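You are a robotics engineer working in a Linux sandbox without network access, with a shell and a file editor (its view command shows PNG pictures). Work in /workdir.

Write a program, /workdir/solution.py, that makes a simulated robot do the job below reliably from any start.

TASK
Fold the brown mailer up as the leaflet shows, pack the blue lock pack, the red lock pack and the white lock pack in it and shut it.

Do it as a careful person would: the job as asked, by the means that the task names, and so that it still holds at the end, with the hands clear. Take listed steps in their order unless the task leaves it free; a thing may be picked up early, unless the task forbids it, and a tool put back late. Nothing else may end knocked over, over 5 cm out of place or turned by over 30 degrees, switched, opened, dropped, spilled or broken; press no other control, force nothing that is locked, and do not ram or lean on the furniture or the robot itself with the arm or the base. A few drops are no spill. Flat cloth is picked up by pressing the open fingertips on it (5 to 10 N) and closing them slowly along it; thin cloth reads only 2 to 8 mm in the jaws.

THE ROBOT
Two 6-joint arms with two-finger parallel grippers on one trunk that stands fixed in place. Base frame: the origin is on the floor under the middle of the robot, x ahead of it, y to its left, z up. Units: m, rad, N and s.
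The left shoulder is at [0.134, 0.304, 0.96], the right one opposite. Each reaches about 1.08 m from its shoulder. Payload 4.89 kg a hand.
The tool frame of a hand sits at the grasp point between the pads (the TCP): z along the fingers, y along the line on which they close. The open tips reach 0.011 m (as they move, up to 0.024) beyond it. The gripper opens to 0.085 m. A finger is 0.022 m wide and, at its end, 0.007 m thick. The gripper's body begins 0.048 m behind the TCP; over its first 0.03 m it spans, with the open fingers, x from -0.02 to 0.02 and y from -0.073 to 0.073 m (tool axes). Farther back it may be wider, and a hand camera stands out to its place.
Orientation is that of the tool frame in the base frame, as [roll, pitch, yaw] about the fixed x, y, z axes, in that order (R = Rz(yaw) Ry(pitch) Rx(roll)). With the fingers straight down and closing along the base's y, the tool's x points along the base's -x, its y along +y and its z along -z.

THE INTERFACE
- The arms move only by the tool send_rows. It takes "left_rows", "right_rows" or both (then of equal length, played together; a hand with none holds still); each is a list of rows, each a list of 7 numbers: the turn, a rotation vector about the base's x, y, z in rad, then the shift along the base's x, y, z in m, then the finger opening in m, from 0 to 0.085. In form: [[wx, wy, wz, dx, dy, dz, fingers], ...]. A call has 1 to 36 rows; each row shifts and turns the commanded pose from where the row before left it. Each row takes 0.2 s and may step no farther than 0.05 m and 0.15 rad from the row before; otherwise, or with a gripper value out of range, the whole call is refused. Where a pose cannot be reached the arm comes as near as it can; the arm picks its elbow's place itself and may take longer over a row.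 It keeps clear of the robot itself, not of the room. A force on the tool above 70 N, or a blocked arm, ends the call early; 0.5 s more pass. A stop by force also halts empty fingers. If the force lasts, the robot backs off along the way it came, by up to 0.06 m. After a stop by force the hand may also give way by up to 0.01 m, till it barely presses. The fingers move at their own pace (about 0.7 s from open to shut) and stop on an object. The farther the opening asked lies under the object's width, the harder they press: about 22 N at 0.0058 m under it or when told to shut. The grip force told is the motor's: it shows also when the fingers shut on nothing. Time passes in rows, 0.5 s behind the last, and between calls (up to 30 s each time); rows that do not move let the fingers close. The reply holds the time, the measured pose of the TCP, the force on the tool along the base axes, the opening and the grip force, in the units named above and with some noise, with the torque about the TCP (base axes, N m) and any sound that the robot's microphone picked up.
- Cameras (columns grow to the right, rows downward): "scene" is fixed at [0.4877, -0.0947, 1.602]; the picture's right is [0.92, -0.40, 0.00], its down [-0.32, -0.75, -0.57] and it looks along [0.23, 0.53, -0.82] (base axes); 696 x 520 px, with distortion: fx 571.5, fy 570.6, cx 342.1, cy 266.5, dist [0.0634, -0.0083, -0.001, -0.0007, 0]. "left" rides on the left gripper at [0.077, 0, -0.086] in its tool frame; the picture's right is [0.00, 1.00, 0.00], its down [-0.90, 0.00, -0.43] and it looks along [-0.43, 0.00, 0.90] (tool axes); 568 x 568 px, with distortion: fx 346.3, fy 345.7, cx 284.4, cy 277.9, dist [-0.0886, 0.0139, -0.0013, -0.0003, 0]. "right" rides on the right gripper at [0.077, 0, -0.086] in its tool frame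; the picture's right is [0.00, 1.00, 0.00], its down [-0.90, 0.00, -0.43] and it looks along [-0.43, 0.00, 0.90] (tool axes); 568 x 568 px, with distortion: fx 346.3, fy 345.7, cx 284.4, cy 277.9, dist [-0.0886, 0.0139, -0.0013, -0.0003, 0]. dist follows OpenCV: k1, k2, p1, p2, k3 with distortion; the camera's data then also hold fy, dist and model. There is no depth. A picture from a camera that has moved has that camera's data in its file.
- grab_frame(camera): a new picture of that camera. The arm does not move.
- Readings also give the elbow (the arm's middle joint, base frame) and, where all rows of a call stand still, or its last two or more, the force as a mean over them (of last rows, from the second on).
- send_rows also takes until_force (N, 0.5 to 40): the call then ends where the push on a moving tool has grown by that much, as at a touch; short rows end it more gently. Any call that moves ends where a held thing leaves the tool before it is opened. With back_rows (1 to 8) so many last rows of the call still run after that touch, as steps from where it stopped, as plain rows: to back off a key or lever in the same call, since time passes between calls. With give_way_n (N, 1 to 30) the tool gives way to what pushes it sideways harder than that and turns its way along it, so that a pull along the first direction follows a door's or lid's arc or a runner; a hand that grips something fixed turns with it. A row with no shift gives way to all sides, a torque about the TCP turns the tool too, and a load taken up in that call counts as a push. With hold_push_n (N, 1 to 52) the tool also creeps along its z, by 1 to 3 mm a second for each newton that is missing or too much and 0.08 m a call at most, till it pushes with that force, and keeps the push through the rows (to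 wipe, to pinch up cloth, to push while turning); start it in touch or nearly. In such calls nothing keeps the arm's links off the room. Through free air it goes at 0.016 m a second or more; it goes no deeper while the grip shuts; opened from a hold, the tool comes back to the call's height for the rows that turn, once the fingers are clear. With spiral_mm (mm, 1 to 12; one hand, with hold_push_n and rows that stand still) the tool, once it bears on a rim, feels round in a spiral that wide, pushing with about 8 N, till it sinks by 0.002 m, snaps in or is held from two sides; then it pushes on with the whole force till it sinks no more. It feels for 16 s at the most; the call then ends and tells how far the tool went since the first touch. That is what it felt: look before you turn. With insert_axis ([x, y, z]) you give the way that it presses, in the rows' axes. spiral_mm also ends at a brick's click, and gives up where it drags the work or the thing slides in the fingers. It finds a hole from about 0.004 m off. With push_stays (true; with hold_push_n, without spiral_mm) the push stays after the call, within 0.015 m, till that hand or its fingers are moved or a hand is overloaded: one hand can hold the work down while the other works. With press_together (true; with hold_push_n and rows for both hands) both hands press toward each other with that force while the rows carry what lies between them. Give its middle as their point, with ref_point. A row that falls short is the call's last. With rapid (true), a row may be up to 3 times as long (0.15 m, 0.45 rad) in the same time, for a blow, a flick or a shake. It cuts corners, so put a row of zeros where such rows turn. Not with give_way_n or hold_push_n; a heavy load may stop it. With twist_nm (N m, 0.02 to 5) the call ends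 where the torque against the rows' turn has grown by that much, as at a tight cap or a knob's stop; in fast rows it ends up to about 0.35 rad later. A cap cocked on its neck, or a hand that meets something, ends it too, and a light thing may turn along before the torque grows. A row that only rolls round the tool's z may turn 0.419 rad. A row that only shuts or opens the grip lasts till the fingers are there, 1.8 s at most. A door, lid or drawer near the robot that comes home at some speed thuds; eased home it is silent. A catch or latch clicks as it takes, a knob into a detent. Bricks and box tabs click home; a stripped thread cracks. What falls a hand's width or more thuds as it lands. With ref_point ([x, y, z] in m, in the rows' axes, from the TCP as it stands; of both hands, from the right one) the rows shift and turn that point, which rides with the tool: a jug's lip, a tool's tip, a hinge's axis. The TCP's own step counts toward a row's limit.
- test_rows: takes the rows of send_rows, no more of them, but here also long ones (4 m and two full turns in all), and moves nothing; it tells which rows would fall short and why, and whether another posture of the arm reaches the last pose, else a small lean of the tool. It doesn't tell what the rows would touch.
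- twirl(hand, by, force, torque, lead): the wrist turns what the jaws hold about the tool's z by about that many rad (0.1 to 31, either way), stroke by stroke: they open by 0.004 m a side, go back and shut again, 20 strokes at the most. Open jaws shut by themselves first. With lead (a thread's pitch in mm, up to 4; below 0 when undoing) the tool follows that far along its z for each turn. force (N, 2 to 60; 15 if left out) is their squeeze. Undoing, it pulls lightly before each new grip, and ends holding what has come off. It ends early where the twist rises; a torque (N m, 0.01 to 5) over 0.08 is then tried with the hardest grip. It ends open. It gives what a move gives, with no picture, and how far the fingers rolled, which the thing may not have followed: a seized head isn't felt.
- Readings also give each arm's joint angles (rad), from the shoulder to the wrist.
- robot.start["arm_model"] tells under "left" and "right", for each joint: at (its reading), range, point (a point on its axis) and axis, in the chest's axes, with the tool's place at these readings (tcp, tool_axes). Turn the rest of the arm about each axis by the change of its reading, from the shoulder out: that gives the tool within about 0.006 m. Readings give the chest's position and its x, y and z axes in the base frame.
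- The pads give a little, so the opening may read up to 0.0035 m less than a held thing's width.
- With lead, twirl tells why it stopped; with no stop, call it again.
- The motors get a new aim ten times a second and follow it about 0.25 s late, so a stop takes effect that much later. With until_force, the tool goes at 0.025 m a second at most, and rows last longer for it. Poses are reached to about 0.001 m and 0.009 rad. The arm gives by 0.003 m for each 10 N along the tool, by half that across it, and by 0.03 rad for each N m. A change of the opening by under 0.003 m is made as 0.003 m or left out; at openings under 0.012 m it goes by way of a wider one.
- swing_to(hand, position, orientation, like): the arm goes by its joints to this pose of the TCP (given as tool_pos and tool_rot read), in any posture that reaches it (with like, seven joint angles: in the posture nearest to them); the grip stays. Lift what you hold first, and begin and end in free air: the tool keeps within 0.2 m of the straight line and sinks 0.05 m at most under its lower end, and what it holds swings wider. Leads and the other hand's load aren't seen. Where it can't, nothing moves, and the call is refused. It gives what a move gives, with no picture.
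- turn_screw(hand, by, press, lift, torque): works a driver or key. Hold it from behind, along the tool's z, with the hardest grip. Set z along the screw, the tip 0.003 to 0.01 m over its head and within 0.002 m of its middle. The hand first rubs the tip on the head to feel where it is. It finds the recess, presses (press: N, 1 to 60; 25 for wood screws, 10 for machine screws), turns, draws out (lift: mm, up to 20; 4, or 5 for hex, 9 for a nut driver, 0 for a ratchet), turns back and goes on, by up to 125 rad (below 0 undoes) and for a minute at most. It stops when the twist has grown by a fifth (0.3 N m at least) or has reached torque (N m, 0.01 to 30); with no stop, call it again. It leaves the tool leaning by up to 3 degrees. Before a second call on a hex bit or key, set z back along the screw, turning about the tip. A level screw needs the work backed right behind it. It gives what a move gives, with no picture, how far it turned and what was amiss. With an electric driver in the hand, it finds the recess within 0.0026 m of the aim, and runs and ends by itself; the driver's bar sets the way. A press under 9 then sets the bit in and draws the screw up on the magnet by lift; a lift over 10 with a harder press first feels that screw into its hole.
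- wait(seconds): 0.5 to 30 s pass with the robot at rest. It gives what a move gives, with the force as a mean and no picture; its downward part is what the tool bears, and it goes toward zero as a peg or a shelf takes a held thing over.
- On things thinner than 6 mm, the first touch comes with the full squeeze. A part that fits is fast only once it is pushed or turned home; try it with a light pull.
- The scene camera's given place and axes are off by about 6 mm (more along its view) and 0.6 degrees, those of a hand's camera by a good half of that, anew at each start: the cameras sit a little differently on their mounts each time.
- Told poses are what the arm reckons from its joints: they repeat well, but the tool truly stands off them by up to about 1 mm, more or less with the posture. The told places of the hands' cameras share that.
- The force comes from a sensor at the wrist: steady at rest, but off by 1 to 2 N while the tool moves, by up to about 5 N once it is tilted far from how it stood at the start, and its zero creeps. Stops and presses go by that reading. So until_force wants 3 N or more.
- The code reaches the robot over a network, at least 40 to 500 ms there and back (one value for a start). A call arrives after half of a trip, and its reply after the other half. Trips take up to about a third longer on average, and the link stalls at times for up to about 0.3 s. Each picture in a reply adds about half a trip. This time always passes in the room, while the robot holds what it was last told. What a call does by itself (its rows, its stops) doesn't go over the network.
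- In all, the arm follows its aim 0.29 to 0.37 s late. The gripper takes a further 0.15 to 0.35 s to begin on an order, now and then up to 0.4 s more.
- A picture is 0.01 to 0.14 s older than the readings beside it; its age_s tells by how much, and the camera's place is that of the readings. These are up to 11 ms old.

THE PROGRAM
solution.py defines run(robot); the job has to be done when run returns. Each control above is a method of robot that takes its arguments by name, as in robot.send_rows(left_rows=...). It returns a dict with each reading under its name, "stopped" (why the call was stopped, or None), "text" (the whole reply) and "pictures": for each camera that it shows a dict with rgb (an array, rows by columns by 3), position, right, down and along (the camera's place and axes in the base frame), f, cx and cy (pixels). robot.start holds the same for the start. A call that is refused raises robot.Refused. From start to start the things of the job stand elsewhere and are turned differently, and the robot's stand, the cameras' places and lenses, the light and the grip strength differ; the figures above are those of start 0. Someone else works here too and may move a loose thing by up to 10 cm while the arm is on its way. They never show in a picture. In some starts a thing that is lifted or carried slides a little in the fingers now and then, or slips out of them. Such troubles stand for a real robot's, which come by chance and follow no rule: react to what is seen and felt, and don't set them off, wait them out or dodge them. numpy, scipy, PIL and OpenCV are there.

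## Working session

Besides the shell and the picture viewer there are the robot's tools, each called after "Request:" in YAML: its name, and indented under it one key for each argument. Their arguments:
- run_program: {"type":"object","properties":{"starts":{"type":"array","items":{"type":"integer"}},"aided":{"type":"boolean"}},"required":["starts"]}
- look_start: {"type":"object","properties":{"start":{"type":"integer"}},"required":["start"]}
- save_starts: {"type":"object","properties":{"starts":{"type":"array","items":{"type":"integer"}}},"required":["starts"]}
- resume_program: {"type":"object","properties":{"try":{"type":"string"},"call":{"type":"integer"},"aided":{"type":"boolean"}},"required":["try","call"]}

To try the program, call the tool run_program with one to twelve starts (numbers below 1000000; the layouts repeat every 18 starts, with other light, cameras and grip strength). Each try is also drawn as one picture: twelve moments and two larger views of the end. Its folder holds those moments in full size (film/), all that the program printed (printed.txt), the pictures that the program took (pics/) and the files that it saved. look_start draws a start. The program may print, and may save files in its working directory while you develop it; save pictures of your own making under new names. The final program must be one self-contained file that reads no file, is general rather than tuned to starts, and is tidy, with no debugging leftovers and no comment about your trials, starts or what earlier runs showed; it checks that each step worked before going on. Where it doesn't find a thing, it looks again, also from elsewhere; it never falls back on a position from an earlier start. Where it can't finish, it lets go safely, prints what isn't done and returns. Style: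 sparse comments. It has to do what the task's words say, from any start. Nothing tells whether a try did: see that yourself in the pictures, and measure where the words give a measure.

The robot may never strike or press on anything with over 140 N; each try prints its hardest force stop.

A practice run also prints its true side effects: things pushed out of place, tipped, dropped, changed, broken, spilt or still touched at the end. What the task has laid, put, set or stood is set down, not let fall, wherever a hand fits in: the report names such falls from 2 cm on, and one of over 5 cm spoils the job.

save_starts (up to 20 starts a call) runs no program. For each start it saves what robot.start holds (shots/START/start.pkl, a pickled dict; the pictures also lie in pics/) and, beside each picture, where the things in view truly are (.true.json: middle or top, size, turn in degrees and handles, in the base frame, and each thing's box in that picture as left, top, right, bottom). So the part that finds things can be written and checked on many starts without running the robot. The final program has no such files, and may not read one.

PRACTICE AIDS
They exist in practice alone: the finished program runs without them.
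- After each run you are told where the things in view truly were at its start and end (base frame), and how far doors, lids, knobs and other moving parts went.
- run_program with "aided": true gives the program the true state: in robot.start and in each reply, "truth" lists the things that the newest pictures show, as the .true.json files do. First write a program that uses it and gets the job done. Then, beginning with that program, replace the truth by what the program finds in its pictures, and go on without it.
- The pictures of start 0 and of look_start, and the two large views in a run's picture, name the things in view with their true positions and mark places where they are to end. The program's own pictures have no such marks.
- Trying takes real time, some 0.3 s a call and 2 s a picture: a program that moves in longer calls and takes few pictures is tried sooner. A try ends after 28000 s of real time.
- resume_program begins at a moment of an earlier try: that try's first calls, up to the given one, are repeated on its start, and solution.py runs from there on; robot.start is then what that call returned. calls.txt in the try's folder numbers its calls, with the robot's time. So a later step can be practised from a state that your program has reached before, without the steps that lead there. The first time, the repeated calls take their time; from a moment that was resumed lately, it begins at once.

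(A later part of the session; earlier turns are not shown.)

```bash
cd /workdir; ls dev runs; cat dev/base.py
```

```text
dev:
base.py
blank.png
e1.py
e2.py
e3.py
e4.py
e5.py
e6.py
e7.py
grip.png
kin.py
lay.png
leaf.png
m0.png
m1.png
m2.png
mk.sh
ortho.png
top.png
vis0.py

runs:
002_start0
003_start0
004_start0
005_start0
006_start0
007_start0
008_start0
009_start0
010_start0
011_start0
012_start0
013_start0
014_start0
import math, time, json, pickle
import numpy as np
import cv2
from scipy.spatial.transform import Rotation as Rot

def rv(v): return Rot.from_rotvec(np.asarray(v, float)).as_matrix()
def logr(R): return Rot.from_matrix(R).as_rotvec()
def rz(a): return rv([0, 0, a])
def unit(v):
    v = np.asarray(v, float); return v / np.linalg.norm(v)
def frame(z, y):
    z = unit(z); y = np.asarray(y, float); y = unit(y - z * (y @ z))
    return np.column_stack([np.cross(y, z), y, z])
D = math.radians
DOWN = np.diag([-1., 1., -1.])

class Bot:
    def __init__(s, robot):
        s.r = robot; s.last = robot.start; s.n = 0
        s.cmd = {h: s.meas(h) for h in ('left', 'right')}
        s.gap = {h: min(0.085, s.last[h + '_finger_gap']) for h in ('left', 'right')}
        s.truth = {}
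        s.note(robot.start)
    def note(s, rep):
        if 'left_tool_pos' in rep: s.last = rep
        tr = rep.get('truth'); s.n += 1
        if tr:
            if isinstance(tr, dict): tr = tr.get('things', tr)
            for t in tr:
                t = dict(t); t['t'] = s.n; s.truth[t['name'].replace('brown mailer ', '')] = t
        return rep
    def meas(s, h):
        return np.array(s.last[h + '_tool_pos']), Rot.from_euler('xyz', s.last[h + '_tool_rot']).as_matrix()
    def force(s, h): return np.array(s.last[h + '_ft_force'])
    def rows(s, h, way, step=0.045, turn=0.14):
        p, R = s.cmd[h]; g = s.gap[h]; out = []
        for w in way:
            q = p if w[0] is None else np.asarray(w[0], float); S = R if w[1] is None else w[1]
            g = w[2] if len(w) > 2 and w[2] is not None else g
            st = w[3] if len(w) > 3 else step
            wv = logr(S @ R.T); d = q - p
            n = max(1, math.ceil(np.linalg.norm(d) / st - 1e-9), math.ceil(np.linalg.norm(wv) / turn - 1e-9))
            out += [[*(wv / n), *(d / n), g]] * n
            p, R = q, S
        return [[float(x) for x in r] for r in out]
    def send(s, rows, **kw):
        n = max(len(r) for r in rows.values())
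        for h in rows: rows[h] = rows[h] + [[0.] * 6 + [rows[h][-1][6]]] * (n - len(rows[h]))
        for i in range(0, n, 36):
            rep = s.note(s.r.send_rows(**{h + '_rows': r[i:i + 36] for h, r in rows.items()}, **kw))
            for h, r in rows.items():
                p, R = s.cmd[h]
                for x in r[i:i + 36]:
                    p = p + x[3:6]; R = rv(x[:3]) @ R; s.gap[h] = x[6]
                s.cmd[h] = (p, R)
                if 'hold_push_n' in kw or 'give_way_n' in kw: s.cmd[h] = s.meas(h)
                if np.linalg.norm(s.meas(h)[0] - p) > 0.004 + 0.001 * np.linalg.norm(s.force(h)): print('SHORT', h, rep['stopped'], np.round(s.meas(h)[0] - p, 3)); s.cmd[h] = s.meas(h)
            if rep['stopped']: s.cmd = {h: s.meas(h) for h in s.cmd}
            if rep['stopped']: break
        return rep
    def go(s, h, *way, step=0.045, turn=0.14, **kw):
        return s.send({h: s.rows(h, way, step, turn)}, **kw)
    def grab(s, cam, name=None):
        rep = s.note(s.r.grab_frame(camera=cam))
        pic = rep['pictures'][cam]
        if name: pickle.dump(pic, open(name + '.pkl', 'wb'))
        return pic
    def say(s, tag, hs=('left', 'right')):
        o = f"[{s.last['time']:.1f}] {tag}"
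        for h in hs:
            p, R = s.meas(h)
            o += f" | {h[0]} p={np.round(p*1000,1)} err={np.round((p-s.cmd[h][0])*1000,1)} F={s.force(h)} gap={s.last[h+'_finger_gap']}"
        print(o, s.last['stopped'] or '')

def reach(g): return float(np.interp(g, [0, .02, .04, .06, .075, .085], [.024, .0243, .0226, .019, .0148, .011]))
def tcp(tip, R, g=0.0): return np.asarray(tip) - R[:, 2] * reach(g)
class Frame:
    def __init__(s, c, yaw): s.c = np.array([c[0], c[1], 0.74]); s.yaw = yaw; s.R = rz(yaw)
    def p(s, x, y, z=0): return s.c + s.R @ np.array([x, y, z]) / 1000
    def v(s, x, y, z=0): return s.R @ np.array([x, y, z], float)
    def inv(s, p): return s.R.T @ (np.asarray(p) - s.c) * 1000
def angles(b, only=None):
    tm = max(t['t'] for t in b.truth.values())
    m = b.truth['brown mailer']
    a = {''.join(w[0] for w in k.split()): t['now'] for k, t in sorted(b.truth.items()) if 'now' in t and t['t'] == tm}
    print('   ', m['centre'], m['yaw'], m['tilt'], ' '.join(f'{k}={v}' for k, v in a.items() if abs(v) > 0.2))
def tframe(b):
    m = b.truth['brown mailer']; return Frame(m['centre'], D(m['yaw']))
S2 = [(None, None)] * 2
def azv(a): return np.array([math.cos(D(a)), math.sin(D(a)), 0])
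def tool(M, cam, az=0, tilt=0):
    x = M.R @ azv(cam); z = np.array([0, 0, -1.0])
    return rv(M.R @ azv(az + 90) * D(tilt)) @ np.column_stack([x, np.cross(z, x), z])
def at(M, pt, R, g, side=None):
    """TCP pose that puts the tip centre (or the inner tip edge of the finger towards azimuth side) at pt."""
    p = M.p(*pt) - R[:, 2] * reach(g)
    if side is not None: p = p - R[:, 1] * np.sign(R[:, 1] @ (M.R @ azv(side))) * g / 2
    return p, R, g
```

```bash
cd /workdir; cat dev/kin.py dev/vis0.py dev/e6.py dev/e7.py; cat dev/mk.sh
```

```text
BASE = {'left': np.array([0.06, 0.42, 0.96]), 'right': np.array([0.06, -0.42, 0.96])}
SIDE = {'left': -1, 'right': 1}
UP = np.array([0, 0, 1.0])
def ik(h, p, R):
    """Joint angles (elbow up) and the elbow, wrist-1 and wrist-2 points, or None when out of reach."""
    s = SIDE[h]; z = R[:, 2]; W = p - 0.242 * z - BASE[h]
    rho = math.hypot(W[0], W[1])
    if rho < 0.15: return None
    psi = math.atan2(W[1], W[0]) - s * math.asin(0.134 / rho)
    r = np.array([math.cos(psi), math.sin(psi), 0]); l = s * np.array([-r[1], r[0], 0])
    t = math.atan2(z @ r, -z[2])
    a5 = r * math.cos(t) + UP * math.sin(t)
    J = W - 0.1 * a5; x, y = J @ r, J[2]; d = math.hypot(x, y)
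    c = (d * d - 0.425 ** 2 - 0.392 ** 2) / (2 * 0.425 * 0.392)
    if abs(c) > 1: return None
    q3 = math.acos(c); q2 = math.atan2(x, y) - math.atan2(0.392 * math.sin(q3), 0.425 + 0.392 * c)
    q5 = math.acos(max(-1, min(1, z @ l)))
    q6 = s * math.atan2(np.cross(-a5, R[:, 0]) @ z, -a5 @ R[:, 0])
    E = BASE[h] + 0.425 * (r * math.sin(q2) + UP * math.cos(q2))
    return np.array([s * psi, q2, q3, q2 + q3 + t, q5, q6]), E, BASE[h] + J - 0.134 * l, BASE[h] + J, BASE[h] + W, l
import numpy as np, cv2, pickle, json
def project(pic, P):
    d = np.asarray(P, float) - pic['position']
    z = d @ pic['along']; z = np.where(z > 1e-3, z, 1e-3)
    x = d @ pic['right'] / z; y = d @ pic['down'] / z
    k1, k2, p1, p2, k3 = pic['dist']; r2 = x * x + y * y
    k = 1 + r2 * (k1 + r2 * (k2 + r2 * k3))
    return np.stack([pic['f'] * (x * k + 2 * p1 * x * y + p2 * (r2 + 2 * x * x)) + pic['cx'],
                     pic['fy'] * (y * k + p1 * (r2 + 2 * y * y) + 2 * p2 * x * y) + pic['cy']], -1)
def loadpic(base):
    p = json.load(open(base + '.json'))
    for k in ('position','right','down','along','dist'): p[k] = np.array(p[k])
    p['rgb'] = cv2.imread(base + '.png')[..., ::-1].copy(); return p
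def ortho(pic, c, yaw, xr, yr, res, z):
    X, Y = np.meshgrid(np.arange(xr[0], xr[1], res), np.arange(yr[1], yr[0], -res))
    P = np.stack([c[0] + np.cos(yaw) * X - np.sin(yaw) * Y, c[1] + np.sin(yaw) * X + np.cos(yaw) * Y, np.full_like(X, z)], -1)
    uv = project(pic, P).astype(np.float32)
    return cv2.remap(pic['rgb'], uv[..., 0], uv[..., 1], cv2.INTER_CUBIC)
def run(robot):
    b = Bot(robot); M = tframe(b); h = 'left'
    R0 = frame([0, 0, -1], M.v(-1, 0))
    b.go(h, (tcp(M.p(-30, 33, 60), R0, .085), R0, .085))
    b.go(h, (tcp(M.p(-30, 33, 6), R0, .085), R0))
    b.go(h, (tcp(M.p(-30, 33, -4), R0, .085), R0), *S2, step=0.004); b.say('press', [h])
    N = Frame([0.572 + 0.0464, 0.33], D(-86)); R1 = frame([0, 0, -1], N.v(-1, 0))
    b.go(h, (tcp(N.p(-30, 33, -4), R1, .085), R1), *S2, step=0.008, turn=0.05); b.say('drag', [h])
    b.go(h, (tcp(N.p(-30, 33, -11), R1, .085), R1), *S2, step=0.004); b.say('hold', [h])
    b.grab('scene'); angles(b); M = tframe(b)
    u = unit([0.75, 0.66, 0]); t = D(55)
    Rr = frame(u * math.sin(t) - [0, 0, math.cos(t)], np.cross(UP, u)); h = 'right'
    Rr = frame(u * math.sin(t) - [0, 0, math.cos(t)], -u)
    def P(a, r=33, off=9): return tcp(M.p(45, -46.4 - r * math.cos(D(a)) - off * math.sin(D(a)), 1.5 + r * math.sin(D(a)) - off * math.cos(D(a))), Rr)
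    b.go(h, (tcp(M.p(45, -140, 60), Rr), Rr, 0.0))
    b.go(h, (tcp(M.p(45, -125, -35), Rr), Rr), *S2, *S2); F0 = np.array(b.last['right_mean force']); b.go(h, (tcp(M.p(45, -80, -25), Rr), Rr))
    b.go(h, *[(P(x), Rr) for x in np.linspace(-20, 60, 10)[1:]], *S2); b.grab('scene'); angles(b); M = tframe(b)
    t = D(30); u = unit([0.63, 0.77, 0]); R2 = frame(u * math.sin(t) - [0, 0, math.cos(t)], -u)
    def P2(a, r=33, off=9): return tcp(M.p(55, -46.4 - r * math.cos(D(a)) - off * math.sin(D(a)), 1.5 + r * math.sin(D(a)) - off * math.cos(D(a))), R2)
    b.go(h, *[(P(x), Rr) for x in np.linspace(60, 100, 6)[1:]], (P2(110), R2)); a0 = 110
    for a in (150, 50, 165, 50, 180, 50, 190, 50, 200, 50, 200, 'w', 50, 'w'):
        if a == 'w': b.note(robot.wait(seconds=30))
        else: b.go(h, *[(P2(x), R2) for x in np.linspace(a0, a, 12)[1:]], *S2, *S2); a0 = a
        print(a, np.round(M.R.T @ (b.last['right_mean force'] - F0), 1), end=''); b.grab('scene'); angles(b)
def run(robot):
    b = Bot(robot); M = tframe(b)
    b.go('left', at(M, (-200, 0, 150), tool(M, -90), .085))
    H = tool(M, -35, -35, 25)
    b.go('right', at(M, (0, 0, 80), H, .05), at(M, (0, 0, 10), H, .05))
    b.go('right', at(M, (0, 0, -14), H, .05), *S2, step=0.005); b.say('hold', ['right']); b.grab('scene'); angles(b); M = tframe(b)
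    h = 'left'
    def lift(z0, hinge, out, R, L, angs):
        o = azv(out); hinge = np.array(hinge)
        P = lambda a, l: at(M, hinge + o * l * math.cos(D(a)) + UP * (z0 + l * math.sin(D(a))), R, .085, out)
        b.go(h, at(M, hinge + o * (L + 8) + UP * 50, R, .085, out), *S2); F0 = np.array(b.last[h + '_mean force']); b.go(h, P(0, L + 8), *S2, step=0.02); print(b.last[h + '_mean force'], M.inv(b.meas(h)[0]))
        for l in (L + 2, L, L - 2, L - 4, L - 5):
            b.go(h, P(0, l), *S2); F = M.R.T @ (b.last[h + '_mean force'] - F0); print(l, np.round(F, 1), np.round(M.inv(b.meas(h)[0]), 1), b.last[h + '_finger_gap'])
            if F @ o > 6: break
        a0 = 0
        for a in angs:
            b.go(h, *[P(x, l) for x in np.linspace(a0, a, 4)[1:]], *S2); a0 = a
            print(a, np.round(M.R.T @ (b.last[h + '_mean force'] - F0), 1), end=''); b.grab('scene'); angles(b)
        b.go(h, P(a, L + 40)); b.go(h, (b.cmd[h][0] + UP * 0.08, None)); b.grab('scene'); angles(b)
    lift(-1.5, (-88.3, 22, 1.5), 180, tool(M, -90, 180, 6), 97.7, (3, 8, 15, 25, 35))
    M = tframe(b)
    b.go(h, at(M, (-40, 230, 120), tool(M, -180, 90, 6), .085, 90))
    lift(-2, (-20, 46.4, 1.5), 90, tool(M, -180, 90, 3), 176.6, (2, 5, 10, 15, 20, 25))
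    b.grab('right'); b.grab('left')
#!/bin/bash
cd /workdir/dev; cat "$@" > /workdir/solution.py; python3 -m py_compile /workdir/solution.py
```

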